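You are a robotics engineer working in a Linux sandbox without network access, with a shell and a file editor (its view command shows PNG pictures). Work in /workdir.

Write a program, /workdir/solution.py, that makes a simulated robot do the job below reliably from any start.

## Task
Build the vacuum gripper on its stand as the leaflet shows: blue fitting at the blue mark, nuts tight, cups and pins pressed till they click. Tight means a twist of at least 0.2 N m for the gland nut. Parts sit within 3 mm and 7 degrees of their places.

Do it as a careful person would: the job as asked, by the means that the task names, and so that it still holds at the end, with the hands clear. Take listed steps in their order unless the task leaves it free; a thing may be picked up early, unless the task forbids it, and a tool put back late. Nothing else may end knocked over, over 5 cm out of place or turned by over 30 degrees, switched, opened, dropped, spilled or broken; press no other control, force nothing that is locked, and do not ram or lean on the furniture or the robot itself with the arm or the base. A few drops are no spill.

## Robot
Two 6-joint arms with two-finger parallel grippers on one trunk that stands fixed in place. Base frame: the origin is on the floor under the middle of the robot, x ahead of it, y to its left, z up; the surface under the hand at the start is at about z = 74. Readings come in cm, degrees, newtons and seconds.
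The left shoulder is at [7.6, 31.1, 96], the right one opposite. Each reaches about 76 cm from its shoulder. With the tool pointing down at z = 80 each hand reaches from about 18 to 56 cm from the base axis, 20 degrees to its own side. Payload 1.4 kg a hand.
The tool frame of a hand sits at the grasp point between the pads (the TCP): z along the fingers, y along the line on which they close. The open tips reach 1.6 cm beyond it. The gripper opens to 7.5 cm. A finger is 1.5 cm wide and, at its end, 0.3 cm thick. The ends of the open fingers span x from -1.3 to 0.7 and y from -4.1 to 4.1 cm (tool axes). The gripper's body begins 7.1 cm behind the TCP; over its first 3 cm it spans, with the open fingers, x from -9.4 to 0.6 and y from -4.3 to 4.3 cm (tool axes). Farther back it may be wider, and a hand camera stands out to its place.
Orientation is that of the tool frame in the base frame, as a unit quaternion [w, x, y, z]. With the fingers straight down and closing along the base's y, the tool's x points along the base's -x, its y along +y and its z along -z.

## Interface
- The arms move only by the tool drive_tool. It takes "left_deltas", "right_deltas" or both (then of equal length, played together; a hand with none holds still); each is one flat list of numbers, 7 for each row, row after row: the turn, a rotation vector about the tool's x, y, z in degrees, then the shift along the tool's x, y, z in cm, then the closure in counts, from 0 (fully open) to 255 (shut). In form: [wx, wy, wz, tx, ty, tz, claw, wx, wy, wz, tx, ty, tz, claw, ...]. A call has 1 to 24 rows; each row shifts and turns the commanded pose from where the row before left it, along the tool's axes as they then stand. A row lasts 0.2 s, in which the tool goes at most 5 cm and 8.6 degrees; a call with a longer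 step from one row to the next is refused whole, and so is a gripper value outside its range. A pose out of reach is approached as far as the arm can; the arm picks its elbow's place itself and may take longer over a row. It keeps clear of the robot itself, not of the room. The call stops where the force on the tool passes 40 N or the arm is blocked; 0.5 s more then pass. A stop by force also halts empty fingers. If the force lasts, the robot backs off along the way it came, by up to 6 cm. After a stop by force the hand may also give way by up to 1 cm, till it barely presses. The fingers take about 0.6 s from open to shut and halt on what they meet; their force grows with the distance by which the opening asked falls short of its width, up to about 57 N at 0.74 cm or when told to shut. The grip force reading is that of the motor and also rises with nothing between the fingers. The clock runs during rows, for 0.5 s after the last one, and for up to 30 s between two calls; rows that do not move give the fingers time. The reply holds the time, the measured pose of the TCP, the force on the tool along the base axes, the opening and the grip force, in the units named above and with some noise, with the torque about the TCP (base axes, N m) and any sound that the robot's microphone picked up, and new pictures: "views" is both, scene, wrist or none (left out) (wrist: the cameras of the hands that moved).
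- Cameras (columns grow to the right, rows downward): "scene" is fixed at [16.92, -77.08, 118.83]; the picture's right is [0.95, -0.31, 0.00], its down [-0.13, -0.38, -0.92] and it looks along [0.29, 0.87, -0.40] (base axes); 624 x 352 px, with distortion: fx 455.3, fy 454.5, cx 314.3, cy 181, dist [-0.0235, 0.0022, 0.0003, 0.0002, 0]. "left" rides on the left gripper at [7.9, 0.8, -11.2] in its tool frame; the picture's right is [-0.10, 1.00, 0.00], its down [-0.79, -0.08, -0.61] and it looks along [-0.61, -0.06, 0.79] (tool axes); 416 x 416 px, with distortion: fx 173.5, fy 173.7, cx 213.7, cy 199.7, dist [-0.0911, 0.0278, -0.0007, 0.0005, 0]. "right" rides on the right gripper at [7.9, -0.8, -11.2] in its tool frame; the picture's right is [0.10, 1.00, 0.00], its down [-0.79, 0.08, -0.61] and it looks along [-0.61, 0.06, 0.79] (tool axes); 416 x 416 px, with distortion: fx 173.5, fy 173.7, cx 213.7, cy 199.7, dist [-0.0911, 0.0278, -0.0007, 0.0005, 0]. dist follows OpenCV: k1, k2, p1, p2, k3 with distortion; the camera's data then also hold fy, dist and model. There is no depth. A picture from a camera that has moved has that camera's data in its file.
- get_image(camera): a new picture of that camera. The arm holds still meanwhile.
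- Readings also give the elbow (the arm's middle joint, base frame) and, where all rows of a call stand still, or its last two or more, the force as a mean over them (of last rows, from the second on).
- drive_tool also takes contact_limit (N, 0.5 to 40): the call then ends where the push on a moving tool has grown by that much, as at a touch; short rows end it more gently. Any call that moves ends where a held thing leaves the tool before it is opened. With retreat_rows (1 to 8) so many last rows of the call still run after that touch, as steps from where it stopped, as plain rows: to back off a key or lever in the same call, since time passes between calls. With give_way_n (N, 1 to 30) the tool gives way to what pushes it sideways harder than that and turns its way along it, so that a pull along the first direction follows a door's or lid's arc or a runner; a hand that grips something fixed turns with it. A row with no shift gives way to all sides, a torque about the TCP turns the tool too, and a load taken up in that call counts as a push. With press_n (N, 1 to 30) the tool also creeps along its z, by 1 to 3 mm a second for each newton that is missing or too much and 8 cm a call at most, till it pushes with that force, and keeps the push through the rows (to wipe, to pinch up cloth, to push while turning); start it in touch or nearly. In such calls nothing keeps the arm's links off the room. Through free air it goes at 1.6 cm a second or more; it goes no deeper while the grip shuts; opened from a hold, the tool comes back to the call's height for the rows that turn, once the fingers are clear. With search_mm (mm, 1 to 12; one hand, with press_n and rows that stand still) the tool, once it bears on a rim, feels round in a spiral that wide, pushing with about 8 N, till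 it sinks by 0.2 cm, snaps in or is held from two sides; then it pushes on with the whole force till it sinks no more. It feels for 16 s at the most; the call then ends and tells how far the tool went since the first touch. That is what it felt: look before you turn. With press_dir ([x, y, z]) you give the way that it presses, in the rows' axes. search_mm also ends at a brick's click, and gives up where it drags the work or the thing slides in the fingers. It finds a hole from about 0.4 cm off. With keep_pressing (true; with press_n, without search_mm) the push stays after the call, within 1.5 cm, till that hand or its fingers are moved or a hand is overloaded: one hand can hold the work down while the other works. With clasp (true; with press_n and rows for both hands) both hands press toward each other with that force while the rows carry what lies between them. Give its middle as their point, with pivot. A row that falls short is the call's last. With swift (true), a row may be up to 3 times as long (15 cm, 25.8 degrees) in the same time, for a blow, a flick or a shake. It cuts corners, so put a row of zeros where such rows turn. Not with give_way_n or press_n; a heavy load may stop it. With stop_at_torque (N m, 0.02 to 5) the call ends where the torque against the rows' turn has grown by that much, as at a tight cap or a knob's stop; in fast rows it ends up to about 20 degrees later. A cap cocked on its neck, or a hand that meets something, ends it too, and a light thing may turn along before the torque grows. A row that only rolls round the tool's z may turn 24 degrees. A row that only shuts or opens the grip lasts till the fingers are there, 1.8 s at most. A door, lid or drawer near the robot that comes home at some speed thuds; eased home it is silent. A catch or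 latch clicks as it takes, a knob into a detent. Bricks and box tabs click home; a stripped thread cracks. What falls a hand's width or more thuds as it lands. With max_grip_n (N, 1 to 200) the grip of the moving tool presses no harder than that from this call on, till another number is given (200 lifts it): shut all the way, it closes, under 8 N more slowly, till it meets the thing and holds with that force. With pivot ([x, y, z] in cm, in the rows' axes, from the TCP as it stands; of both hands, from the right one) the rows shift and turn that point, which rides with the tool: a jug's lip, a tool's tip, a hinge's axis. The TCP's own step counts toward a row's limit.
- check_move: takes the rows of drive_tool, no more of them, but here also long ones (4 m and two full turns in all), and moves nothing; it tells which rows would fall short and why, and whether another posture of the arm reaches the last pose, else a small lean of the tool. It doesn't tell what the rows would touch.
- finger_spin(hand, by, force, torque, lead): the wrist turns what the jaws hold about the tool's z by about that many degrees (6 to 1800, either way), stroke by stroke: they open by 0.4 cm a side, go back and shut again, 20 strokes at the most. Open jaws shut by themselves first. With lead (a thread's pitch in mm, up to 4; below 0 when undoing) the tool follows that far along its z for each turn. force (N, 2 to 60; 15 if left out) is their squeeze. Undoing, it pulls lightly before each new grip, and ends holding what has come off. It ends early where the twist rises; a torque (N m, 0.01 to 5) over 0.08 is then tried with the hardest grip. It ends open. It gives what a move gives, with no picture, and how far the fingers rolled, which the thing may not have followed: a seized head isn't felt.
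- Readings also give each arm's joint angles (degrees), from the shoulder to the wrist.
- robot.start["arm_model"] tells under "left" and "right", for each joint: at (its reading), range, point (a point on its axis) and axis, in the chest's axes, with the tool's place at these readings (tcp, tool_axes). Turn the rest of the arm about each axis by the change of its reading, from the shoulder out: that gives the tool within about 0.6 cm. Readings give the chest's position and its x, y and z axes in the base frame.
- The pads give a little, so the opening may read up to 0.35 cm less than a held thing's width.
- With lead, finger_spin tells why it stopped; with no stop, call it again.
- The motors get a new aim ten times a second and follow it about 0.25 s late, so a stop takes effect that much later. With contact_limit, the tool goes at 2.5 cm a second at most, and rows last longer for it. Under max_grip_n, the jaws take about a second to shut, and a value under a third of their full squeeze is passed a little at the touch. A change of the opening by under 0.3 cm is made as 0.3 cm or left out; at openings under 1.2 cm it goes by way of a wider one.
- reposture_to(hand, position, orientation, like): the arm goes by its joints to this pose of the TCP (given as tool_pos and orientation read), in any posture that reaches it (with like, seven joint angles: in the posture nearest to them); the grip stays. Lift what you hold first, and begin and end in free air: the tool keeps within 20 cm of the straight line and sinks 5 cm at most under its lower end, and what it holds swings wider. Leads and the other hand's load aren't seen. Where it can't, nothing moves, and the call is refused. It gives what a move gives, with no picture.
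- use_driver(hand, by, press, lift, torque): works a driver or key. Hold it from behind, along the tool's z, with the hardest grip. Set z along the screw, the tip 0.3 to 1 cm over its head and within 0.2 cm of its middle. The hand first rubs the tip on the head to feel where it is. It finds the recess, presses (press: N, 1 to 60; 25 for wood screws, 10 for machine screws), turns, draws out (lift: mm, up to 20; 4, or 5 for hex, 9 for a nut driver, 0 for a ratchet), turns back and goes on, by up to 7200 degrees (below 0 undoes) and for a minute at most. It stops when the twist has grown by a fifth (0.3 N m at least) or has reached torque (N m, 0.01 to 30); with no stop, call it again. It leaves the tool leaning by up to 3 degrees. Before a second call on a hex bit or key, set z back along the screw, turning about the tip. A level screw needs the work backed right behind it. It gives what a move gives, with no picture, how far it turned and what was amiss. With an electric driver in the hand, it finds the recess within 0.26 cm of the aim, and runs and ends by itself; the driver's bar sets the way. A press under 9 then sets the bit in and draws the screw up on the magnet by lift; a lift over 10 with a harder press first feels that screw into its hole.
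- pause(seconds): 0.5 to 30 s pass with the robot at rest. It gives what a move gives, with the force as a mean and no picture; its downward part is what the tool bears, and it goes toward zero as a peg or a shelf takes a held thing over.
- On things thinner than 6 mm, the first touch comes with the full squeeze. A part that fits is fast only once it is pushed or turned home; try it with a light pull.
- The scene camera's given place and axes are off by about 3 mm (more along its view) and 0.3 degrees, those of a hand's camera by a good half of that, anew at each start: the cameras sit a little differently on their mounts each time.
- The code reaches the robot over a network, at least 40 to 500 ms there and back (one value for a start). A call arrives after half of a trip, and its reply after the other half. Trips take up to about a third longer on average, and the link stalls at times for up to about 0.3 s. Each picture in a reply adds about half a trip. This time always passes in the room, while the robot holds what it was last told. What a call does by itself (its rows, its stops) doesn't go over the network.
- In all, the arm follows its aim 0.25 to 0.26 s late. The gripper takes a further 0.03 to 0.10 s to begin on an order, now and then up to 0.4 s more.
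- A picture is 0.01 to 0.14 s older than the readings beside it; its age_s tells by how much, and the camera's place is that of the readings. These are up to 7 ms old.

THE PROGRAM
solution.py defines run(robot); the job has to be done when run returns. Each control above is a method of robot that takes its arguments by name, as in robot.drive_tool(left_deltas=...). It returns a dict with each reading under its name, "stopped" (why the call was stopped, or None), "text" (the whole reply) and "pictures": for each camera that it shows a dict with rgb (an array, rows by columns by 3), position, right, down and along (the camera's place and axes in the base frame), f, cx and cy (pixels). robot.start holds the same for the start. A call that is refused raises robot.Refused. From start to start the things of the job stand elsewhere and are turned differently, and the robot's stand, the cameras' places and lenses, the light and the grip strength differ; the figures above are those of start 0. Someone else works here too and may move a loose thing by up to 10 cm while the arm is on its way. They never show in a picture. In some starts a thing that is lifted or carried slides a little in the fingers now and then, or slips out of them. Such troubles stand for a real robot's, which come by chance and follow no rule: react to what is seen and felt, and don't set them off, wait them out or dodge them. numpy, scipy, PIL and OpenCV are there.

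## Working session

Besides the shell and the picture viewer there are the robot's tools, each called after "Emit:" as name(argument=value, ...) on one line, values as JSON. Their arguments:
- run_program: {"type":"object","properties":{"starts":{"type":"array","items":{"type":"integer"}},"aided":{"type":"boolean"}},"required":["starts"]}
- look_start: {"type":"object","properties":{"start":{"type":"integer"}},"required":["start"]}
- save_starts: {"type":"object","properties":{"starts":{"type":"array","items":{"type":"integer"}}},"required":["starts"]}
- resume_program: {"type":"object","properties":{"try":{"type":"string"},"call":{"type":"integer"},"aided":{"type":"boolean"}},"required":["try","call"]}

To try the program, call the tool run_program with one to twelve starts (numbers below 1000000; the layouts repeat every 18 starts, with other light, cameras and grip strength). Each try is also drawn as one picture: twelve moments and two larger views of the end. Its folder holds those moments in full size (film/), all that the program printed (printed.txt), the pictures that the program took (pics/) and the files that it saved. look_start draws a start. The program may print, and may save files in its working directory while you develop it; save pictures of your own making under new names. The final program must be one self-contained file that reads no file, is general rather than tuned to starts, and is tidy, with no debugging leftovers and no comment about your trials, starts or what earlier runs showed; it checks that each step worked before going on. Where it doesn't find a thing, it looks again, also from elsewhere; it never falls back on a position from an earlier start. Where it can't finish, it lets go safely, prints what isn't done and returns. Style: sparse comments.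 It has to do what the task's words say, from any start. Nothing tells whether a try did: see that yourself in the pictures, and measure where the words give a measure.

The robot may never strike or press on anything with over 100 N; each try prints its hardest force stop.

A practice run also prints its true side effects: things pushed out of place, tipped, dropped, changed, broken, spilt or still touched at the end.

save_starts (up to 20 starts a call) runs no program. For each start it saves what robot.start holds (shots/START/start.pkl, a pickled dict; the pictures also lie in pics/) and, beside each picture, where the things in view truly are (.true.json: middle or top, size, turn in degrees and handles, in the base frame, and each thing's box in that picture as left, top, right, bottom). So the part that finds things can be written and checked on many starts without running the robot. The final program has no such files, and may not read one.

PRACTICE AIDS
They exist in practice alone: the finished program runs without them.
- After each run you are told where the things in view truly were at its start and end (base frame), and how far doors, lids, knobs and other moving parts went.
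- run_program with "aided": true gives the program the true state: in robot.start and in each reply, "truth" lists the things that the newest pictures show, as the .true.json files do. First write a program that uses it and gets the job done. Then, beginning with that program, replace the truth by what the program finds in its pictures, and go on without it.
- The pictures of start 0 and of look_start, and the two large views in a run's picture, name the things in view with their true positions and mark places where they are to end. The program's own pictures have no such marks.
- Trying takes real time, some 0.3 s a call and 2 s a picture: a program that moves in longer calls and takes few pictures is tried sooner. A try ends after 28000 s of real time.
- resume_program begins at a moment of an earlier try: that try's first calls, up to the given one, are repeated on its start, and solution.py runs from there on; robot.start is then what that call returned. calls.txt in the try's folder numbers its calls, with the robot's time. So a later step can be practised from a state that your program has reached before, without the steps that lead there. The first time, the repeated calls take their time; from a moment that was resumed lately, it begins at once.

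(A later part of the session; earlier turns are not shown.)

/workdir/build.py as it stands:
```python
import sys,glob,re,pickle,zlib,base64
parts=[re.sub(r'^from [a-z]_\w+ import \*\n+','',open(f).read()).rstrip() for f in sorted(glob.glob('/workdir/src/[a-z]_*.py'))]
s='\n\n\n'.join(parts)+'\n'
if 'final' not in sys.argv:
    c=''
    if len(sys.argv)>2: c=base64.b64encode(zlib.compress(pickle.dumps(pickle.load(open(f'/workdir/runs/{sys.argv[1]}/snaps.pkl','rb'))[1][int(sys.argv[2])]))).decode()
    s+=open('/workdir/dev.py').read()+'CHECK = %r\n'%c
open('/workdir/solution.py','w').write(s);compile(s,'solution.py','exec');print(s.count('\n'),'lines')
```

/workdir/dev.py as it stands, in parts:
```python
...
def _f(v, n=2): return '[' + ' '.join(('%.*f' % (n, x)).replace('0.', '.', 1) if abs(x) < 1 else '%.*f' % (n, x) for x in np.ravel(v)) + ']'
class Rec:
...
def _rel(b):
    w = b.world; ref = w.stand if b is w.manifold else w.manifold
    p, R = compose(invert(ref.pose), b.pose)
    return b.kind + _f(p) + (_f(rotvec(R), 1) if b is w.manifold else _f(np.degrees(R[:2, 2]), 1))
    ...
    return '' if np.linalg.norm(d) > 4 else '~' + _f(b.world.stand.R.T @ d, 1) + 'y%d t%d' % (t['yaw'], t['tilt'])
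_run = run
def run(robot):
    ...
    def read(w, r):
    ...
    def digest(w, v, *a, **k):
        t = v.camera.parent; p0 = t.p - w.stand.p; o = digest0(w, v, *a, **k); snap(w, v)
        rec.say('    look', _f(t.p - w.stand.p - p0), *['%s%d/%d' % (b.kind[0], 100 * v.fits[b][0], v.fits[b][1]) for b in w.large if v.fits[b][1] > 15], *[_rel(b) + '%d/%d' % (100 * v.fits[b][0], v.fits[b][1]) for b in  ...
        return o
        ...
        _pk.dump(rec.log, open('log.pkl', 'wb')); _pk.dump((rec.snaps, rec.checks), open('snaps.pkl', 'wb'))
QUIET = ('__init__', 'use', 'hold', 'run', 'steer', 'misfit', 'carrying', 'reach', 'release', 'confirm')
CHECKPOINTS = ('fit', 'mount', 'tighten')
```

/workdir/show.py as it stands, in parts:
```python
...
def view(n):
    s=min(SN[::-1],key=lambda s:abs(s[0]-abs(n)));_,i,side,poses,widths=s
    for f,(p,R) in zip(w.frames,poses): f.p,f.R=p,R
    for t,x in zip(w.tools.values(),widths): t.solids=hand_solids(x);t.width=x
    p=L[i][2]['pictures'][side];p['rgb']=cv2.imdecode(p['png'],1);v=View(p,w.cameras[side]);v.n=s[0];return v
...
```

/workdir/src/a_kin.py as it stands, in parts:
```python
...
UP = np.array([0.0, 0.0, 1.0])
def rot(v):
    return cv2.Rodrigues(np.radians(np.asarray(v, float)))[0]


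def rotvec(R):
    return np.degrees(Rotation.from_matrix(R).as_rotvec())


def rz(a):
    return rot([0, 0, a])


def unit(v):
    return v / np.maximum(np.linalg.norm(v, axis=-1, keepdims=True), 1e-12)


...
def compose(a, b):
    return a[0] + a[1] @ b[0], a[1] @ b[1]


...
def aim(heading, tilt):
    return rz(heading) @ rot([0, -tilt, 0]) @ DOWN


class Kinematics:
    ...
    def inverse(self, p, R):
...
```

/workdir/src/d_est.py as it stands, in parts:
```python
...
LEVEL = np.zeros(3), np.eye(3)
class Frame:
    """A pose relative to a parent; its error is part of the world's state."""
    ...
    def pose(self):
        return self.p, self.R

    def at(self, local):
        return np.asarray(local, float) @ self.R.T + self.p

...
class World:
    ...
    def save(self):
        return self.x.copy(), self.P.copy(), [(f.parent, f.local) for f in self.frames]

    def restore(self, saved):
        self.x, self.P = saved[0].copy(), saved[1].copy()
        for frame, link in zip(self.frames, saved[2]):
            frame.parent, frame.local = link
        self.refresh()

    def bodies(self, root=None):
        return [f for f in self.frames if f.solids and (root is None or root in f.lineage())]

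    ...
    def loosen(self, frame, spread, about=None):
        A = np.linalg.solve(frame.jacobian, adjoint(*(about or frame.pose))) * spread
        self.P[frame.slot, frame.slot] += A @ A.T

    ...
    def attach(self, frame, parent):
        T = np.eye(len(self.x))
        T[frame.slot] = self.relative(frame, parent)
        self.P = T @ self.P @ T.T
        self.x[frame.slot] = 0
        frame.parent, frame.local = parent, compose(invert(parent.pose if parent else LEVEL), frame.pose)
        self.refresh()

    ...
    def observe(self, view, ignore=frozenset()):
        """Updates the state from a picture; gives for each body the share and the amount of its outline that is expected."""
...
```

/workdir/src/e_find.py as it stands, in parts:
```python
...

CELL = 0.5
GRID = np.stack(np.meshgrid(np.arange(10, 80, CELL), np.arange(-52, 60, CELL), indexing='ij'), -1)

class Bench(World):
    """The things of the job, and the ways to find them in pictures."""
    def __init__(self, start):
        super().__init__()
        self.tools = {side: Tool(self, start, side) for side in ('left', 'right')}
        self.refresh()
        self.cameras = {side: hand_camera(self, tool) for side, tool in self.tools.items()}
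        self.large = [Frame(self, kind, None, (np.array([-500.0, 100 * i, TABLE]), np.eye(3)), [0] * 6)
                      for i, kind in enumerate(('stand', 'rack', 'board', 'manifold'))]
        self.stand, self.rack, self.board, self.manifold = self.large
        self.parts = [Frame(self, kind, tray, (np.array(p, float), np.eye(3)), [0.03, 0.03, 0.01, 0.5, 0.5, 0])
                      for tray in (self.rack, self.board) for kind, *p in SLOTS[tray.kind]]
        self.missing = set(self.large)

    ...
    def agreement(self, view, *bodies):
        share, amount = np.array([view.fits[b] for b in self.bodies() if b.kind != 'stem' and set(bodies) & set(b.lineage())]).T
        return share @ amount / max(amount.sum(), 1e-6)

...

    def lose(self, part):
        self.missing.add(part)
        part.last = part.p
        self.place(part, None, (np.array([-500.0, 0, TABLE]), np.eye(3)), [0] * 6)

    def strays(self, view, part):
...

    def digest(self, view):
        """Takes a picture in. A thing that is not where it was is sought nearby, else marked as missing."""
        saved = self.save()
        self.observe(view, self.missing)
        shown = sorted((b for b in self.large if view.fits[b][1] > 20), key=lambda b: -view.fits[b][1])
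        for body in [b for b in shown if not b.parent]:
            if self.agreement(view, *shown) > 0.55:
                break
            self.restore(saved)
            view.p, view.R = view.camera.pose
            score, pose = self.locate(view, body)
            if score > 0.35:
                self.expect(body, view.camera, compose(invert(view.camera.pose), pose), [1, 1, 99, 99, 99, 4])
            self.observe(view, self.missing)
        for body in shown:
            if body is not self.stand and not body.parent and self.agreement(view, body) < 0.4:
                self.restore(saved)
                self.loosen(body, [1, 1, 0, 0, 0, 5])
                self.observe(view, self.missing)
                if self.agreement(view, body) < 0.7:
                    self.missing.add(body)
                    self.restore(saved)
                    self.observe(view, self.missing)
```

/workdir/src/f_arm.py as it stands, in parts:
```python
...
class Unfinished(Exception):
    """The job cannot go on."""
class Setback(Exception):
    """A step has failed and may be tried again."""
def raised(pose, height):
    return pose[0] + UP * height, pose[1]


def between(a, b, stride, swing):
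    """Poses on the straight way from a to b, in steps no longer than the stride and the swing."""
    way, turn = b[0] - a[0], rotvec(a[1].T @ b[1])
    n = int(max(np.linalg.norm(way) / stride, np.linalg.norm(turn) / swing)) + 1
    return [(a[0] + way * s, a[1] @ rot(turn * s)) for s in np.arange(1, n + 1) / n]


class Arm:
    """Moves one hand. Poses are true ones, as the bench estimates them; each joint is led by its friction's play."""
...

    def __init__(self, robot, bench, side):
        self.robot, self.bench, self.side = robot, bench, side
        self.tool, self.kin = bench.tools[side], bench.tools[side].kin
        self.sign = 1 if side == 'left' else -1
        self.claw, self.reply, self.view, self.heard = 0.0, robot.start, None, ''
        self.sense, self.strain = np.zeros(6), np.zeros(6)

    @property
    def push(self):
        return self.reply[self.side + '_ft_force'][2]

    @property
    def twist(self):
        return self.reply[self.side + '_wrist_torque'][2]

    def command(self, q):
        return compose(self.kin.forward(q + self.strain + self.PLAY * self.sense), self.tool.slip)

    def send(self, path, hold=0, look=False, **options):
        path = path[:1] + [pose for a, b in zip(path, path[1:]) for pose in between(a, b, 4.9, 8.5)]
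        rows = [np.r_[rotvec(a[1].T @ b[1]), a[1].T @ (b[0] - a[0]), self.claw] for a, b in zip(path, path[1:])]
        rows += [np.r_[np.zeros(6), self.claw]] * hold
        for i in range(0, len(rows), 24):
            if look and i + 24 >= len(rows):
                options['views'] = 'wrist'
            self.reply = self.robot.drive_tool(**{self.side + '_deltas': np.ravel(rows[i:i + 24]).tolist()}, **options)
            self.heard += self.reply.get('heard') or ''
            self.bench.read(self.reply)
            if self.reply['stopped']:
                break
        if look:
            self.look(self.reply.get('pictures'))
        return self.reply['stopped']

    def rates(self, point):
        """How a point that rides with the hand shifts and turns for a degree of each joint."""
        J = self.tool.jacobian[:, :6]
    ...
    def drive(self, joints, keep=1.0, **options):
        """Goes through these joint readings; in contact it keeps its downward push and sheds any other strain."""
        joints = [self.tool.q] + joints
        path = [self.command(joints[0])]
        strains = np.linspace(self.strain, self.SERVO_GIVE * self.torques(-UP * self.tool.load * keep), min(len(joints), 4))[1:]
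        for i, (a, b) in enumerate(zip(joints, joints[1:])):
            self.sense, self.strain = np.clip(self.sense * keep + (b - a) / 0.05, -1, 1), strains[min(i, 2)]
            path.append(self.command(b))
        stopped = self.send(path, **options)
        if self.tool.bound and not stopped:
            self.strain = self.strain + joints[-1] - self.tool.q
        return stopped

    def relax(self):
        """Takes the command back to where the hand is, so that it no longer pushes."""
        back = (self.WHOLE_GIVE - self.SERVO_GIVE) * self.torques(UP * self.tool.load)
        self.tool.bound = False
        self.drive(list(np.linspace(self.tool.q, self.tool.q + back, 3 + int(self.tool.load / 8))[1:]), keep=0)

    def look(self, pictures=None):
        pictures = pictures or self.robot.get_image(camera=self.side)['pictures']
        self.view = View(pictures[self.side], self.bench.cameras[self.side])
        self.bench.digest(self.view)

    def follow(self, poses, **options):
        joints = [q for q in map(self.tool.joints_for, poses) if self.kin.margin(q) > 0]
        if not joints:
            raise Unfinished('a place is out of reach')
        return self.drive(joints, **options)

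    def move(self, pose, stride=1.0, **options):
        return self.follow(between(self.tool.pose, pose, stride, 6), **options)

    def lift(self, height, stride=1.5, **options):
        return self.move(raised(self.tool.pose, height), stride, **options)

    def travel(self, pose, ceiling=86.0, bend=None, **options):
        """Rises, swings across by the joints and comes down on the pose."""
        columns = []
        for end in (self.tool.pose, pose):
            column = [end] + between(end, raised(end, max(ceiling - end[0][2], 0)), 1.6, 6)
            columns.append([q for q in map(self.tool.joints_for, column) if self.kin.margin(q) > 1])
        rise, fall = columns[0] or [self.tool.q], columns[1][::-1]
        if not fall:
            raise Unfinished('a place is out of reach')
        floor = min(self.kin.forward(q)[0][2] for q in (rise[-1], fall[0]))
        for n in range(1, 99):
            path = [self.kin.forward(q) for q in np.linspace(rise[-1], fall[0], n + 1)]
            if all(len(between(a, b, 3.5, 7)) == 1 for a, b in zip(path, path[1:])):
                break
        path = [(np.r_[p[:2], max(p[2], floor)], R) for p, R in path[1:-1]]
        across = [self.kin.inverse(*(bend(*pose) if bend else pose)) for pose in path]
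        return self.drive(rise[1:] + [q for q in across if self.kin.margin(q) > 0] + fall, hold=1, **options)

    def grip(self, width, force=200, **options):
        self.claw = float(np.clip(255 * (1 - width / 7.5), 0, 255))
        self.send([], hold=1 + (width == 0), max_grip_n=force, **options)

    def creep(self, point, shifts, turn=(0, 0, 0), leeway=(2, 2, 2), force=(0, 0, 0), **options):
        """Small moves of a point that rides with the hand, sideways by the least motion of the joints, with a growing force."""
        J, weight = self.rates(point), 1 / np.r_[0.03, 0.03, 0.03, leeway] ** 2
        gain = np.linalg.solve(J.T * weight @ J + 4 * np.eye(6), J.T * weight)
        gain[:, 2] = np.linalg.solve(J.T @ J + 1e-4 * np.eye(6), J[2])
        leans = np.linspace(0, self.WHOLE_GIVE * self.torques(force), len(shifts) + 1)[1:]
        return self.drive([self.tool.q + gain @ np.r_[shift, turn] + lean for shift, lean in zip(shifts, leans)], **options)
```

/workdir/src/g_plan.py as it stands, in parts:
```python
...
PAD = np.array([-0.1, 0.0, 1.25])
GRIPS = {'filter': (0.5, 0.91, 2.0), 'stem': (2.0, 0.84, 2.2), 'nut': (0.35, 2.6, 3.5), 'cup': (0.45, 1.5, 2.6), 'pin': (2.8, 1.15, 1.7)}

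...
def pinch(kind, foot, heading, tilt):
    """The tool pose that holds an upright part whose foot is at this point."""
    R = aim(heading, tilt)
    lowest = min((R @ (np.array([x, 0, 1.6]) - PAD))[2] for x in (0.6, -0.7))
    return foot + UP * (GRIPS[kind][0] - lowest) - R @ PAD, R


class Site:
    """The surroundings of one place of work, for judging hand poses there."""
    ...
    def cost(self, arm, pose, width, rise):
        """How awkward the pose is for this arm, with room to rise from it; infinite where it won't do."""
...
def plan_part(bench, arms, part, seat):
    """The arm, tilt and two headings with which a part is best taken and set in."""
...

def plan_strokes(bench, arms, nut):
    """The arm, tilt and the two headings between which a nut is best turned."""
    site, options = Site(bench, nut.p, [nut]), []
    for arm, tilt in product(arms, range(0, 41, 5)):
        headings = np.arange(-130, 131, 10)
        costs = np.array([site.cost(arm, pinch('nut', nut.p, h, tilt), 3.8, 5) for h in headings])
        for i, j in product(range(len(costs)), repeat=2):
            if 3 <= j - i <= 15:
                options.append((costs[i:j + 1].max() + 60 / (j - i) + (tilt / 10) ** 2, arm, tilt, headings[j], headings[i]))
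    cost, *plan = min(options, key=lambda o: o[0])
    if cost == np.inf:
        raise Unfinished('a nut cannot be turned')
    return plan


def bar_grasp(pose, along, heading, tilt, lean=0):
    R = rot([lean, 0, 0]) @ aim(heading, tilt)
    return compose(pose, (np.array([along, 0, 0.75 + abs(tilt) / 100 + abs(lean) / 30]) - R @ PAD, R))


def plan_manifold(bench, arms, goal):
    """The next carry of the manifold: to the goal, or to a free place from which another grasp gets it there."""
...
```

```bash
cd /workdir; cp -r src old/src_ctx3; python - <<'E'
import re
def sub(f,a,b,n=1):
    s=open(f).read(); assert a in s,(f,a); open(f,'w').write(s.replace(a,b) if n==0 else s.replace(a,b,n))
f='src/f_arm.py'
sub(f,"""        path = path[:1] + [pose for a, b in zip(path, path[1:]) for pose in between(a, b, 4.9, 8.5)]
""","""        swing = 25 if options.get('swift') else 8.5
        path = path[:1] + [pose for a, b in zip(path, path[1:]) for pose in between(a, b, 4.9, swing)]
""")
sub(f,"""        if self.tool.bound and not stopped:
            self.strain = self.strain + joints[-1] - self.tool.q
        return stopped
""","""        if self.tool.bound and not stopped:
            self.strain = self.strain + joints[-1] - self.tool.q
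        return stopped
""")
sub(f,"""            if self.reply['stopped']:
                break
        if look:""","""            if self.reply['stopped']:
                self.sense, self.strain = np.zeros(6), np.zeros(6)
                break
        if self.held and self.tool.width < 0.3:
            body = self.held
            self.bench.lose(body)
            raise Setback(f'a {body.kind} slipped out of the fingers')
        if look:""")
sub(f,"""    def command(self, q):""","""    @property
    def held(self):
        return next((body for body in self.bench.bodies() if body.parent is self.tool), None)

    def command(self, q):""")
sub(f,"def travel(self, pose, ceiling=86.0, bend=None, **options):","def travel(self, pose, ceiling=86.0, **options):")
sub(f,"self.kin.inverse(*(bend(*pose) if bend else pose))","self.kin.inverse(*pose)")
f='src/e_find.py'
sub(f,"""    def lose(self, part):
        self.missing.add(part)
        part.last = part.p
        self.place(part, None, (np.array([-500.0, 0, TABLE]), np.eye(3)), [0] * 6)
""","""    def lose(self, body):
        self.missing.add(body)
        self.last_seen[body] = body.p
        self.place(body, None, NOWHERE, [0] * 6)
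""")
sub(f,"""        self.large = [Frame(self, kind, None, (np.array([-500.0, 100 * i, TABLE]), np.eye(3)), [0] * 6)
                      for i, kind in enumerate(('stand', 'rack', 'board', 'manifold'))]""","""        self.large = [Frame(self, kind, None, NOWHERE, [0] * 6) for kind in ('stand', 'rack', 'board', 'manifold')]""")
sub(f,"self.missing = set(self.large)","self.missing, self.last_seen = set(self.large), {}")
sub(f,"CELL = 0.5\n","NOWHERE = np.array([-500.0, 0, TABLE]), np.eye(3)\nCELL = 0.5\n")
sub(f,"""                if self.agreement(view, body) < 0.7:
                    self.missing.add(body)
                    self.restore(saved)""","""                if self.agreement(view, body) < 0.7:
                    self.restore(saved)""")
sub(f,'''"""Takes a picture in. A thing that is not where it was is sought nearby, else marked as missing."""''','''"""Takes a picture in. A thing that is not where it was is sought nearby."""''')
sub(f,"""    def digest(self, view):""","""    def refit(self, view, body, spread, about=None):
        \"\"\"Lets a body that fits badly move by about the spread, and keeps that where it fits clearly better.\"\"\"
        saved, fits = self.save(), view.fits
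        if fits[body][0] < 0.6:
            self.loosen(body, spread, about)
            self.observe(view, self.missing)
            if view.fits[body][0] < max(fits[body][0] + 0.15, 0.5):
                self.restore(saved)
                view.p, view.R, view.fits = *view.camera.pose, fits

    def digest(self, view):""")
E
cat > src/h_job.py <<'E'
from g_plan import *

LOOKOUTS = [(33, 28, -10, 15), (33, 8, -25, 15), (43, 12, -10, 15), (22, 12, -10, 0), (22, 30, 0, 0), (43, 32, 0, 15),
            (48, 14, 10, 25), (50, 30, -20, 25)]
# For each part: the height of its foot when seated, how far over that it meets the rim, and how near it is fed.
SEATS = {'filter': (2.45, 0.55, 0.25), 'stem': (1.9, 1.1, 0.3), 'nut': (2.8, 4.4, 0.3), 'cup': (6.3, 0.9, 0.6), 'pin': (0.82, 1.2, 0.8)}
STEPS = ([(kind, x) for kind in ('filter', 'stem') for x in PORTS] + [(kind, x) for x in PORTS for kind in ('nut', 'twist')]
         + [('cup', x) for x in PORTS] + [('pin', x) for x in PIN_HOLES])


class Job:
    def __init__(self, robot):
        self.bench = Bench(robot.start)
        self.arms = [Arm(robot, self.bench, side) for side in self.bench.tools]
        self.bar, self.fitted, self.out = self.bench.manifold, {}, set(self.arms)

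    def use(self, arm):
        for other in self.arms:
            if other in self.out - {arm}:
                other.travel((np.array([26, 42 * other.sign, 98]), aim(10 * other.sign, 10)))
        self.out = {arm}
        return arm

    def scout(self, arm, pose):
        self.use(arm).claw = 0.0
        arm.travel(pose, look=True)
        for body in self.bench.large + self.bench.parts:
            if body in self.bench.missing:
                (self.bench.acquire if body in self.bench.large else self.bench.recover)(arm.view, body)

    def lookouts(self, places):
        return [(arm, (np.array([x, y * arm.sign, 100]), aim(heading * arm.sign, tilt)))
                for arm in self.arms for x, y, heading, tilt in places]

    def survey(self):
        for lookout in self.lookouts(LOOKOUTS[:3]):
            self.scout(*lookout)
        for body in self.bench.large:
            self.find(body)

    def find(self, body):
        """Looks for a missing thing, first round the place where it was last."""
        near = self.bench.last_seen.get(body)
        lookouts = self.lookouts(LOOKOUTS[::-1])
        if body in self.bench.missing and near is not None:
            lookouts.sort(key=lambda lookout: np.linalg.norm(lookout[1][0] + [8, 0, 0] - near))
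            if body in self.bench.parts:
                lookouts = plan_views(self.bench, self.arms, near) + lookouts
        for lookout in lookouts:
            if body in self.bench.missing:
                self.scout(*lookout)
        if body in self.bench.missing:
            raise Unfinished(f'cannot find the {body.kind}')

    def confirm(self, arm, body):
        """Checks in the arm's last picture that a thing is where it is taken to be."""
        if arm.view.fits[body][1] > 2:
            self.bench.refit(arm.view, body, [0.4, 0.4, 0, 0, 0, 3])
            if arm.view.fits[body][0] < 0.3:
                self.bench.lose(body)
                raise Setback(f'a {body.kind} is gone')

    def hold(self, arm, body):
        """Books the body as held: it lies flat against the pads, midway between them."""
        self.bench.attach(body, arm.tool)
        p, R = body.local
        axis = R[:, 2]
        grasped = p + axis * ((PAD - p) @ axis)
        if body is self.bar:
            grasped = PAD - R[:, 1] * ((PAD - p) @ R[:, 1])
            turn = rot(np.degrees(np.cross(R[:, 1], [0, np.sign(R[1, 1]), 0])))
        else:
            turn = rot(np.degrees(np.cross(axis, unit(axis * [1, 0, 1]))))
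        self.bench.place(body, arm.tool, (grasped * [1, 0, 1] + turn @ (p - grasped), turn @ R), [0] * 6)
        self.bench.loosen(body, [0.05, 0.02, 0.05, 0.7, 2.5, 0.7], (arm.tool.at(PAD), arm.tool.R))

    def misfit(self, body, pose):
        """The shift and the turn that bring a body to a pose; a round part may keep its spin."""
        if body in self.bench.parts:
            return pose[0] - body.p, np.degrees(np.cross(body.R[:, 2], pose[1][:, 2]))
        return pose[0] - body.p, rotvec(pose[1] @ body.R.T)

    def carrying(self, arm, body, pose):
        R = rot(self.misfit(body, pose)[1])
        return pose[0] + R @ (arm.tool.p - body.p), R @ arm.tool.R

    def steer(self, arm, body, pose, sink=None, gain=0.8, force=(0, 0, 0), **options):
        shift, turn = self.misfit(body, pose)
        shift = np.r_[shift[:2] * gain, min(shift[2], 0) if sink is None else -sink]
        n = int(np.linalg.norm(shift) / 0.5 + np.linalg.norm(np.multiply(force, [0.8, 0.8, 0.2]))) + 2
        leeway = (0.6, 2, 0.2) if body is self.bar else (2, 2, 2)
        return arm.creep(body.p, shift * np.arange(1, n + 1)[:, None] / n, turn, leeway, force, **options)

    def reach(self, arm, body, pose, opening):
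        """Brings the open hand round a body, to a pose that is asked anew after each picture."""
        self.use(arm).claw = 255 * (1 - opening / 7.5)
        arm.travel(raised(pose(), 4), look=True)
        self.confirm(arm, body)
        arm.move(raised(pose(), 1.0), 0.8, look=True)
        self.confirm(arm, body)
        self.steer(arm, arm.tool, raised(pose(), 0.35))
        self.steer(arm, arm.tool, pose())

    def take(self, arm, body, pose):
        _, width, opening = GRIPS[body.kind]
        self.reach(arm, body, pose, opening + 0.6)
        arm.grip(0)
        if not -0.36 < arm.tool.width - width < 0.25:
            self.bench.loosen(body, [0.3, 0.3, 0, 0, 0, 3])
            raise Setback(f'the fingers miss a {body.kind}')
        if body.parent:
            self.bench.loosen(body.parent, [0.03, 0.03, 0, 0, 0, 0.2])
        self.hold(arm, body)
        arm.lift(3.5, 0.8, look=True)

    def carry(self, arm, pose):
        self.bench.loosen(arm.held, [0.05, 0, 0.08, 0, 2, 0], (arm.tool.at(PAD), arm.tool.R))
        arm.travel(pose, look=True)
        self.bench.refit(arm.view, arm.held, [0.3, 0, 0.4, 0, 10, 0], (arm.tool.at(PAD), arm.tool.R))

    def feed(self, arm, body, seat, rim, depth):
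        """Lowers a held body past a rim until it is within the depth over its seat, sliding it inward where it is held up."""
        height = lambda: (body.p - seat()[0])[2]
        arm.move(self.carrying(arm, body, raised(seat(), rim + 1.1)), 0.5)
        self.steer(arm, body, raised(seat(), rim + 0.55), look=True)
        self.bench.refit(arm.view, body, [0.3, 0, 0.4, 0, 10, 0], (arm.tool.at(PAD), arm.tool.R))
        self.steer(arm, body, raised(seat(), rim + 0.2))
        arm.tool.bound, stuck, side, last = True, 0, 1.0, None
        for _ in range(40):
            if arm.push > 6:
                arm.look()
            if height() < depth:
                return True
            if arm.push <= 6:
                step = 0.9 if 1.2 < height() < rim - 1.3 else 0.5
                self.steer(arm, body, seat(), sink=min(height() + 0.15, step), gain=0.7 if height() > rim - 0.2 else 0.3)
                continue
            stuck += 1
            if stuck > 8:
                break
            side += 0.8 * (last is not None and np.linalg.norm(body.p - last) < 0.06)
            last = body.p
            toward = unit((seat()[0] - body.p) * [1, 1, 0])
            self.steer(arm, body, seat(), sink=0, force=toward * side + UP * (arm.push - 9))
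        return False

    def insert(self, arm, body, seat, rim, depth):
        for _ in range(4):
            if self.feed(arm, body, seat, rim, depth):
                return
            arm.relax()
            self.bench.loosen(body, [0.1, 0, 0.2, 0, 4, 0], (arm.tool.at(PAD), arm.tool.R))
            arm.lift((seat()[0] - body.p)[2] + rim + 1.5, 0.5, look=True)
        raise Unfinished(f'a {body.kind} does not go in')

    def release(self, arm, body, support, opening):
        if arm.push > 6:
            arm.relax()
        self.bench.attach(body, support)
        self.bench.loosen(body, [0.05, 0.05, 0.1, 2, 2, 0])
        if support is self.bar:
            self.bench.loosen(support, [0.03, 0.03, 0, 0.2, 0, 0.2])
        arm.open(opening)

    def mount(self):
        bar, bench = self.bar, self.bench
        self.find(bar)
        goal = raised(bench.stand.pose, BED)
        arm, grasp, lean, place, last_lean = plan_manifold(bench, self.arms, goal)
        self.take(arm, bar, lambda: bar_grasp(bar.pose, *grasp, lean))
        seat = lambda: compose(bench.stand.pose, (UP * BED, rot([last_lean, 0, 0]))) if place is goal else place
        self.carry(arm, self.carrying(arm, bar, raised(seat(), 3)))
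        self.insert(arm, bar, seat, 0.73 * (place is goal), 0.15)
        self.release(arm, bar, None, 5.0)
        if place is goal:
            bench.place(bar, bench.stand, raised(LEVEL, BED), [0.06, 0.06, 0.02, 0.3, 0.1, 0.4])
        else:
            bench.place(bar, None, place, [0.3, 0.3, 0.01, 0.03, 0.03, 2])
        arm.lift(4, look=True)
        self.confirm(arm, bar)
        if place is not goal:
            raise Setback('the manifold is not yet on the stand')
        return bar

    def press(self, arm, part, seat):
        for _ in range(16):
            if 'snap' in arm.heard or 'click' in arm.heard:
                return True
            if arm.push > 29:
                break
            self.steer(arm, part, seat(), sink=0.1, gain=0.5, force=-UP * 3, look=True)
        return (part.p - seat()[0])[2] < 0.1

    def fit(self, kind, x):
        bar, bench = self.bar, self.bench
        part = min((p for p in bench.parts if p.kind == kind and p not in self.fitted.values()), key=lambda p: p in bench.missing)
        self.find(part)
        level, rim, depth = SEATS[kind]
        seat = lambda: compose(bar.pose, (np.array([x, 0, level]), np.eye(3)))
        arm, tilt, first, second = plan_part(bench, self.arms, part, seat()[0])
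        self.take(arm, part, lambda: pinch(kind, part.p, first, tilt))
        self.carry(arm, pinch(kind, seat()[0] + UP * (rim + 2.2), second, tilt))
        arm.heard = ''
        self.insert(arm, part, seat, rim, depth)
        if kind in ('cup', 'pin') and not self.press(arm, part, seat):
            raise Unfinished(f'a {kind} does not click')
        self.release(arm, part, bar, GRIPS[kind][2])
        bench.place(part, bar, (np.array([x, 0, 0.7 if kind == 'filter' else level]), np.eye(3)), [0.06, 0.06, 0.08, 1.5, 1.5, 0])
        arm.lift(5, 1.0, look=True)
        self.confirm(arm, part)
        return part

    def tighten(self, x):
        nut = self.fitted['nut', x]
        arm, tilt, first, last = plan_strokes(self.bench, self.arms, nut)
        foot = lambda: self.bar.at([x, 0, (nut.p - self.bar.p)[2]])
        heading = lambda: np.degrees(np.arctan2(-arm.tool.R[0, 1], arm.tool.R[1, 1]))
        arc = lambda a, b, step: np.linspace(a, b, int(abs(b - a) / step) + 2)[1:]

        def turn(angle, step, torque):
            p, R, centre = *arm.tool.pose, foot()
            arm.tool.bound = True
            sink = UP * 0.15 * (arm.push < 5)
            stopped = arm.follow([(centre + rz(a) @ (p - centre) - sink, rz(a) @ R) for a in arc(0, -angle, step)], stop_at_torque=torque)
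            return 'torque' in (stopped or '')

        self.reach(arm, nut, lambda: pinch('nut', foot(), first, tilt), 4.0)
        seated, turned = False, 0
        for _ in range(int(2200 / (first - last)) + 6):
            arm.grip(0, 200 if seated else 15)
            if abs(arm.tool.width - GRIPS['nut'][1]) > 0.3:
                raise Setback('the fingers miss a nut')
            self.hold(arm, nut)
            tight = seated and turn(min(first - last - 15, 45), 2, 0.4) and turn(15, 1.5, 0.4)
            if not seated:
                seated = turn(first - last, 8, 0.2) or arm.twist > 0.2
            elif arm.twist < 0.2:
                seated = False
            turned += first - heading()
            arm.relax()
            self.release(arm, nut, self.bar, 3.8)
            if tight:
                arm.lift(5.5, 1.0, look=True)
                if (nut.p - self.bar.p)[2] > 2.55:
                    raise Setback('a nut binds before it is down')
                return nut
            arm.follow([pinch('nut', foot(), h, tilt) for h in arc(heading(), first, 14)], swift=True, look=True)
            self.steer(arm, arm.tool, pinch('nut', foot(), first, tilt))
        raise Unfinished('a nut does not get tight')

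    def let_go(self):
        """Frees the hands; what they hold is first lowered until it rests."""
        for arm in self.arms:
            if arm.held:
                arm.tool.bound = True
                for _ in range(25):
                    if arm.push < 7:
                        arm.lift(-0.6, 0.3)
                self.release(arm, arm.held, None, GRIPS[arm.held.kind][2])
            elif arm.claw == 255:
                arm.open(max(arm.tool.width + 1, 3))

    def persist(self, step, *arguments):
        for _ in range(6):
            try:
                return step(*arguments)
            except Setback as setback:
                reason = setback
                self.let_go()
        raise Unfinished(reason)

    def run(self):
        if not self.fitted:
            self.survey()
            self.fitted['manifold', 0] = self.persist(self.mount)
        spoilt = set()
        for kind, x in STEPS:
            if x not in spoilt and (kind, x) not in self.fitted:
                try:
                    self.fitted[kind, x] = self.persist(self.tighten, x) if kind == 'twist' else self.persist(self.fit, kind, x)
                except Unfinished as reason:
                    print('Not done:', kind, x, reason)
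                    spoilt.add(x)
                    self.let_go()
        self.use(None)


def run(robot):
    Job(robot).run()
E
python - <<'E'
def sub(f,a,b,n=1):
    s=open(f).read(); assert a in s,(f,a); open(f,'w').write(s.replace(a,b) if n==0 else s.replace(a,b,n))
import os; os.chdir('/workdir')
f='src/f_arm.py'
sub(f,"""    def creep(self""","""    def open(self, width):
        self.tool.bound = False
        for _ in range(3):
            if self.claw == 255 or self.tool.width < width - 0.3:
                self.grip(width)
        self.strain = np.zeros(6)

    def creep(self""")
f='src/g_plan.py'
sub(f,"'pin': (2.8, 1.15, 1.7)}","'pin': (2.8, 1.15, 1.7),\n         'manifold': (0.75, 3.0, 4.4)}")
sub(f,"""def plan_strokes(""","""def plan_views(bench, arms, spot):
    \"\"\"Two poses from which a hand camera sees a spot on the table closely, from different sides.\"\"\"
    site = Site(bench, spot)
    poses = [(np.r_[spot[:2], TABLE + 14] - rz(h)[:, 0] * (3 + tilt / 5), aim(h, tilt)) for h in range(-90, 91, 15) for tilt in (0, 15)]
    options = [(site.cost(arm, pose, 7.5, 0), arm, pose) for arm in arms for pose in poses]
    pairs = [(a[0] + b[0] + 3 * (a[1] is not b[1]) + 4 * abs(a[2][1][:, 1] @ b[2][1][:, 1]), [a[1:], b[1:]])
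             for a in options for b in options if a[0] <= b[0] < np.inf]
    return min(pairs, key=lambda pair: pair[0], default=(0, []))[1]


def plan_strokes(""")
sub('dev.py',"'reach', 'release', 'confirm')","'reach', 'release', 'confirm', 'lookouts', 'persist', 'find', 'insert', 'carry')")
open('ed.py','w').write('''def sub(f,a,b,n=1):
    s=open(f).read(); assert a in s,(f,a); open(f,'w').write(s.replace(a,b) if n==0 else s.replace(a,b,n))
''')
E
cd /workdir; python build.py; grep -n "def _tru" -A6 dev.py | head -3
```

```text
1509 lines
25:def _tru(b, r):
26-    h = {'manifold': 3, 'filter': 1.2, 'stem': 5.3, 'nut': 1.4, 'cup': 2, 'pin': 5}[b.kind]; c = b.at([0, -.85 * (b.kind == 'manifold'), h / 2])
27-    T = [t for t in r.get('truth') or [] if t['name'].endswith(b.kind)]
```

```bash
cd /workdir; python - <<'E'
from ed import sub
sub('src/h_job.py',"""                arm.open(max(arm.tool.width + 1, 3))
""","""                arm.open(max(arm.tool.width + 1, 3))
            if arm.tool.p[2] < 85:
                arm.lift(86 - arm.tool.p[2], 1.0)
""")
sub('dev.py',"*['!' + b.kind for b in w.missing])","*['!' + b.kind + _lost(b, rec.log[-1][2]) for b in w.missing])")
sub('dev.py',"_run = run","""def _lost(b, r):
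    if b.kind not in LENGTHS: return ''
    C = [p.at([0, 0, LENGTHS[b.kind] / 2]) for p in b.world.parts if p.kind == b.kind]
    return ' '.join(_f(t['centre'], 1) + 'y%d t%d' % (t['yaw'], t['tilt']) for t in r.get('truth') or [] if t['name'].endswith(b.kind) and np.linalg.norm(np.array(C) - t['centre'], axis=1).min() > 1.3)
_run = run""")
E
python build.py
```

```text
1515 lines
```

Emit:
run_program(starts=[1,2,14,17], aided=true)

```text
start 1: the program ran to its end; ended at 1490 s after 744 calls; force stops 2, the hardest at 43 N; side effects: none; picture: runs/012_start1/film.png
truly, at the start (base frame, cm): gripper manifold middle [24.5, 8.9, 75.5], turned 98.0 degrees; bronze filter middle [27.3, 36.1, 76.4], turned -61.0 degrees; cup stem middle [35.2, 40.4, 77.3], turned -61.0 degrees; bronze filter middle [29.2, 32.5, 76.4], turned -61.0 degrees; cup stem middle [37.1, 36.8, 77.3], turned -61.0 degrees; bronze filter middle [31.1, 29.0, 76.4], turned -61.0 degrees; cup stem middle [39.0, 33.3, 77.3], turned -61.0 degrees; bronze filter middle [33.0, 25.5, 76.4], turned -61.0 degrees; cup stem middle [40.9, 29.8, 77.3], turned -61.0 degrees; gland nut middle [22.6, -9.7, 75.5], turned -83.0 degrees; suction cup middle [28.3, -9.1, 75.8], turned -83.0 degrees; gland nut middle [23.1, -14.5, 75.5], turned -83.0 degrees; suction cup middle [28.9, -13.8, 75.8], turned -83.0 degrees; gland nut middle [23.6, -19.3, 75.5], turned -83.0 degrees; suction cup middle [29.4, -18.6, 75.8], turned -83.0 degrees; gland nut middle [24.2, -24.0, 75.5], turned -83.0 degrees
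truly, at the end (base frame, cm): gripper manifold middle [40.9, 2.6, 78.1], turned -90.0 degrees; cup stem middle [41.8, 11.7, 81.1], turned -83.0 degrees; cup stem middle [41.8, 5.7, 81.1], turned -79.0 degrees; cup stem middle [41.8, -0.5, 81.1], turned -78.0 degrees; cup stem middle [41.7, -6.6, 81.1], turned -95.0 degrees; gland nut middle [41.8, 11.8, 79.7], turned -92.0 degrees; suction cup middle [38.8, 6.5, 75.5], turned 67.0 degrees; gland nut middle [41.8, 5.6, 79.7], turned -25.0 degrees; suction cup middle [41.8, -0.4, 84.0], turned -119.0 degrees; gland nut middle [41.8, -0.5, 79.7], turned -161.0 degrees; suction cup middle [29.5, -18.6, 75.8], turned -84.0 degrees; gland nut middle [41.8, -6.7, 79.7], turned -111.0 degrees; suction cup middle [30.0, -23.4, 75.8], turned -84.0 degrees; centring pin middle [41.8, 8.7, 79.9], turned -54.0 degrees; centring pin middle [41.8, -3.6, 79.9], turned -51.0 degrees; stem rack middle [34.1, 32.9, 74.9], turned -61.0 degrees
Not done: twist -3.08 a nut cannot be turned
Not done: twist 9.23 a nut cannot be turned

start 2: the program ran to its end; ended at 781 s after 391 calls; force stops 0; side effects: none; picture: runs/012_start2/film.png
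truly, at the start (base frame, cm): gripper manifold middle [50.8, -15.8, 75.5], turned -91.0 degrees; bronze filter middle [22.8, 30.8, 76.4], turned -98.0 degrees; cup stem middle [31.7, 29.5, 77.3], turned -98.0 degrees; bronze filter middle [22.3, 26.8, 76.4], turned -98.0 degrees; cup stem middle [31.2, 25.5, 77.3], turned -98.0 degrees; bronze filter middle [21.7, 22.8, 76.4], turned -98.0 degrees; cup stem middle [30.6, 21.6, 77.3], turned -98.0 degrees; bronze filter middle [21.2, 18.9, 76.4], turned -98.0 degrees; cup stem middle [30.1, 17.6, 77.3], turned -98.0 degrees; gland nut middle [30.0, -11.5, 75.5], turned -93.0 degrees; suction cup middle [35.8, -11.8, 75.8], turned -93.0 degrees; gland nut middle [29.7, -16.3, 75.5], turned -93.0 degrees; suction cup middle [35.5, -16.6, 75.8], turned -93.0 degrees; gland nut middle [29.4, -21.1, 75.5], turned -93.0 degrees; suction cup middle [35.2, -21.4, 75.8], turned -93.0 degrees; gland nut middle [29.2, -25.8, 75.5], turned -93.0 degrees
truly, at the end (base frame, cm): gripper manifold middle [41.0, 7.5, 78.1], turned -90.0 degrees; cup stem middle [41.9, -1.7, 81.1], turned -124.0 degrees; cup stem middle [31.3, 25.5, 77.3], turned -98.0 degrees; cup stem middle [30.7, 21.5, 77.3], turned -98.0 degrees; cup stem middle [30.1, 17.6, 77.3], turned -98.0 degrees; gland nut middle [41.8, -1.8, 79.7], turned -132.0 degrees; suction cup middle [35.8, -11.8, 75.8], turned -88.0 degrees; gland nut middle [29.7, -16.3, 75.5], turned -93.0 degrees; suction cup middle [35.5, -16.6, 75.8], turned -93.0 degrees; gland nut middle [29.4, -21.0, 75.5], turned -93.0 degrees; suction cup middle [35.2, -21.4, 75.8], turned -93.0 degrees; gland nut middle [29.2, -25.8, 75.5], turned -93.0 degrees; suction cup middle [35.0, -26.2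, 75.8], turned -93.0 degrees; centring pin middle [41.9, 13.6, 79.9], turned -108.0 degrees; centring pin middle [41.9, 1.3, 79.9], turned -109.0 degrees; stem rack middle [26.5, 24.1, 74.9], turned -98.0 degrees
Not done: filter -9.23 the fingers miss a filter
Not done: filter -3.08 the fingers miss a filter
Not done: filter 3.08 the fingers miss a filter
Not done: cup 9.23 the fingers miss a cup

start 14: the program ran to its end; ended at 1772 s after 1050 calls; force stops 1, the hardest at 40 N; side effects: none; picture: runs/012_start14/film.png
truly, at the start (base frame, cm): gripper manifold middle [41.5, 14.5, 75.5], turned 129.0 degrees; bronze filter middle [48.6, 39.4, 76.4], turned -54.0 degrees; cup stem middle [55.8, 44.7, 77.3], turned -54.0 degrees; bronze filter middle [50.9, 36.1, 76.4], turned -54.0 degrees; cup stem middle [58.2, 41.5, 77.3], turned -54.0 degrees; bronze filter middle [53.3, 32.9, 76.4], turned -54.0 degrees; cup stem middle [60.5, 38.3, 77.3], turned -54.0 degrees; bronze filter middle [55.7, 29.7, 76.4], turned -54.0 degrees; cup stem middle [62.9, 35.0, 77.3], turned -54.0 degrees; gland nut middle [41.5, -11.2, 75.5], turned -101.0 degrees; suction cup middle [47.2, -12.3, 75.8], turned -101.0 degrees; gland nut middle [40.5, -15.9, 75.5], turned -101.0 degrees; suction cup middle [46.2, -17.0, 75.8], turned -101.0 degrees; gland nut middle [39.6, -20.6, 75.5], turned -101.0 degrees; suction cup middle [45.3, -21.7, 75.8], turned -101.0 degrees; gland nut middle [38.6, -25.3, 75.5], turned -101.0 degrees
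truly, at the end (base frame, cm): gripper manifold middle [55.9, 7.5, 78.1], turned -90.0 degrees; cup stem middle [56.7, 16.7, 81.1], turned -82.0 degrees; cup stem middle [56.7, 10.6, 81.1], turned -78.0 degrees; cup stem middle [56.8, 4.5, 81.1], turned -81.0 degrees; cup stem middle [56.7, -1.7, 81.1], turned -79.0 degrees; gland nut middle [56.8, -1.7, 79.7], turned -119.0 degrees; suction cup middle [56.7, 16.7, 84.0], turned -97.0 degrees; gland nut middle [56.8, 16.7, 79.7], turned -88.0 degrees; suction cup middle [56.8, 10.6, 84.0], turned -70.0 degrees; gland nut middle [56.8, 10.6, 79.7], turned -106.0 degrees; suction cup middle [67.2, 5.2, 74.7], turned -173.0 degrees; gland nut middle [56.8, 4.4, 79.7], turned -89.0 degrees; suction cup middle [56.7, -1.8, 84.3], turned -67.0 degrees; centring pin middle [56.8, 13.7, 79.9], turned -55.0 degrees; centring pin middle [50.1, 3.4, 74.6], turned 41.0 degrees; cup board middle [43.4, -19.0, 74.7], turned -101.0 degrees
Not done: cup 3.08 the fingers miss a cup
Not done: cup 9.23 a cup is out of reach
Not done: pin 6.155 the fingers miss a pin

start 17: the program ran to its end; ended at 1609 s after 686 calls; force stops 0; side effects: none; picture: runs/012_start17/film.png
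truly, at the start (base frame, cm): gripper manifold middle [26.2, -1.6, 75.5], turned 46.0 degrees; bronze filter middle [38.7, 24.8, 76.4], turned -89.0 degrees; cup stem middle [47.7, 25.1, 77.3], turned -89.0 degrees; bronze filter middle [38.8, 20.8, 76.4], turned -89.0 degrees; cup stem middle [47.8, 21.1, 77.3], turned -89.0 degrees; bronze filter middle [38.9, 16.8, 76.4], turned -89.0 degrees; cup stem middle [47.9, 17.1, 77.3], turned -89.0 degrees; bronze filter middle [39.0, 12.8, 76.4], turned -89.0 degrees; cup stem middle [48.0, 13.1, 77.3], turned -89.0 degrees; gland nut middle [34.6, -26.2, 75.5], turned -108.0 degrees; suction cup middle [40.1, -28.0, 75.8], turned -108.0 degrees; gland nut middle [33.1, -30.8, 75.5], turned -108.0 degrees; suction cup middle [38.6, -32.6, 75.8], turned -108.0 degrees; gland nut middle [31.6, -35.3, 75.5], turned -108.0 degrees; suction cup middle [37.1, -37.1, 75.8], turned -108.0 degrees; gland nut middle [30.1, -39.9, 75.5], turned -108.0 degrees
truly, at the end (base frame, cm): gripper manifold middle [40.9, -7.4, 78.1], turned -90.0 degrees; cup stem middle [41.8, 1.7, 81.1], turned -110.0 degrees; cup stem middle [41.8, -4.4, 81.1], turned -102.0 degrees; cup stem middle [41.8, -10.5, 81.1], turned -128.0 degrees; cup stem middle [41.8, -16.7, 81.1], turned -124.0 degrees; gland nut middle [41.8, 1.8, 79.7], turned -103.0 degrees; suction cup middle [40.1, -28.0, 75.8], turned -107.0 degrees; gland nut middle [41.8, -4.4, 79.7], turned -99.0 degrees; suction cup middle [38.6, -32.6, 75.8], turned -108.0 degrees; gland nut middle [41.8, -10.5, 79.7], turned -114.0 degrees; suction cup middle [37.1, -37.2, 75.8], turned -108.0 degrees; gland nut middle [41.8, -16.7, 79.7], turned -77.0 degrees; suction cup middle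 [35.6, -41.7, 75.8], turned -108.0 degrees; centring pin middle [41.8, -1.3, 79.9], turned -99.0 degrees; centring pin middle [41.8, -13.6, 79.9], turned -109.0 degrees; blue plug middle [35.1, 45.4, 74.6], turned 177.0 degrees
Not done: twist -9.23 a nut does not get tight
Not done: twist -3.08 a nut cannot be turned
Not done: twist 3.08 a nut cannot be turned
Not done: cup 9.23 the fingers miss a cup
```

```bash
cd /workdir; for s in 1 2 14 17; do echo == $s; grep "^!!\|^END" runs/012_start$s/o.txt | cut -c1-60 | sed 's/Setback//; s/the fingers //' | tr '\n' ';'; echo; grep -h "stopped" runs/012_start$s/o.txt | grep -v "torque grew" | cut -c1-230; done
```

```text
== 1
!! tighten  a nut slipped out of @312;!! tighten Unfinished a nut cannot be turned @314;!! tighten  a nut binds before it is down @478;!! tighten  a nut slipped out of @484;!! tighten Unfinished a nut cannot be turned @486;!! take  miss a cup @493;!! take  miss a cup @500;!! take  miss a cup @507;!! take  miss a cup @514;!! take  miss a cup @539;END 2973s manifold[-.03 -.03 2.56][-.6 .1 -.0] filter[-9.23 ;
312 l 20r stop_at=0.2 nut[-1.37 .90 2.09][-3.1 -1.5] F[-3 2 -1] T-0.02 w0.00/0 stopped in row 15 (left hand): the held thing left the tool; the commanded pose is now the measured one  ~[-1.7 -1.1 .4]y-26 t0
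484 r 20r stop_at=0.2 nut[8.74 1.72 2.43][.6 -3.0] F[0 1 -1] T-0.06 w0.03/0 stopped in row 13 (right hand): the held thing left the tool; the commanded pose is now the measured one  ~[.8 -2.0 -.0]y-111 t0
570 l 10r pin[-11.64 -.45 5.13][12.3 -.5] F[-3 5 5] T0.00 w1.05/58 stopped in row 10 (left hand): the force on the tool passed its limit at 43 N (the readings are from after the {'stops so far': '1, the hardest at 43 N'} 
572 l 12r pin[-12.77 .07 5.26][26.9 -8.7] F[-2 3 6] T0.00 w1.05/58 stopped in row 12 (left hand): the force on the tool passed its limit at 40 N (the readings are from after the {'stops so far': '2, the hardest at 43 N'} 
== 2
!! take  miss a filter @67;!! take  miss a filter @73;!! take  miss a filter @79;!! take  miss a filter @85;!! take  miss a filter @91;!! take  miss a filter @97;!! take  miss a filter @103;!! take  miss a filter @109;!! take  miss a filter @115;!! take  miss a filter @121;!! take  miss a filter @127;!! take  miss a filter @133;!! take  miss a filter @139;!! take  miss a filter @145;!! take  miss a filter @151;!! take  miss a filter @157;!! take  miss a filter @163;!! take  miss a filter @169;!! take  miss a filter @175;!! take  miss a filter @181;!! take  miss a filter @187;!! take  miss a filter @193;!! take  miss a filter @199;!! take  miss a cup @316;!! take  miss a cup @323;!! take  miss a cup @330;!! take  miss a cup @337;!! take  miss a cup @344;!! take  miss a cup @351;END 1077s manifold[.01 .03 2.62][-.3 .0 -.0] filter[9.23 -.0;
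== 14
!! take  a filter is gone @25;!! take  a nut is gone @225;!! take  miss a cup @661;!! take  miss a cup @668;!! take  miss a cup @675;!! take  miss a cup @682;!! take  miss a cup @707;!! take  miss a cup @714;!! fit  a cup is gone @773;!! take  miss a cup @779;!! take  miss a cup @786;!! take  miss a cup @793;!! take  miss a cup @800;!! take  miss a cup @807;!! take  miss a cup @814;!! take  miss a cup @821;!! take  miss a cup @828;!! fit  a cup is gone @847;!! fit Unfinished a cup is out of reach @849;!! fit  a pin is gone @1016;!! take  a pin is gone @1019;!! take  miss a pin @1026;!! take  miss a pin @1033;!! take  miss a pin @1040;!! take  miss a pin @1047;END 3585s manifold[.04 .02 2.55][-1.0 .1 .1] filter[-9.23 -.;
1017 l 1r [56.05 2.02 81.51] F[-1 1 -4] T0.02 w1.76/0 stopped in row 1 (left hand): the force on the tool passed its limit at 40 N (the readings are from after the  {'stops so far': '1, the hardest at 40 N'} 
== 17
!! tighten Unfinished a nut does not get tight @305;!! tighten  a nut slipped out of @381;!! tighten Unfinished a nut cannot be turned @383;!! tighten  a nut slipped out of @524;!! tighten Unfinished a nut cannot be turned @526;!! take  miss a cup @608;!! take  miss a cup @615;!! take  miss a cup @622;!! take  miss a cup @629;!! take  miss a cup @636;!! take  miss a cup @643;END 2904s manifold[-.04 -.03 2.59][-.2 .0 -.3] filter[-9.23 ;
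381 r 20r stop_at=0.2 nut[-3.50 1.96 2.30][.7 -3.5] F[1 -1 -1] T-0.02 w0.00/17 stopped in row 15 (right hand): the held thing left the tool; the commanded pose is now the measured one  ~[-.1 -2.6 .1]y-99 t0
524 r 20r stop_at=0.2 nut[2.95 2.26 2.42][-.3 -4.1] F[-6 -4 0] T-0.03 w0.00/37 stopped in row 14 (right hand): the held thing left the tool; the commanded pose is now the measured one  ~[-.5 -2.8 .0]y-114 t0
```

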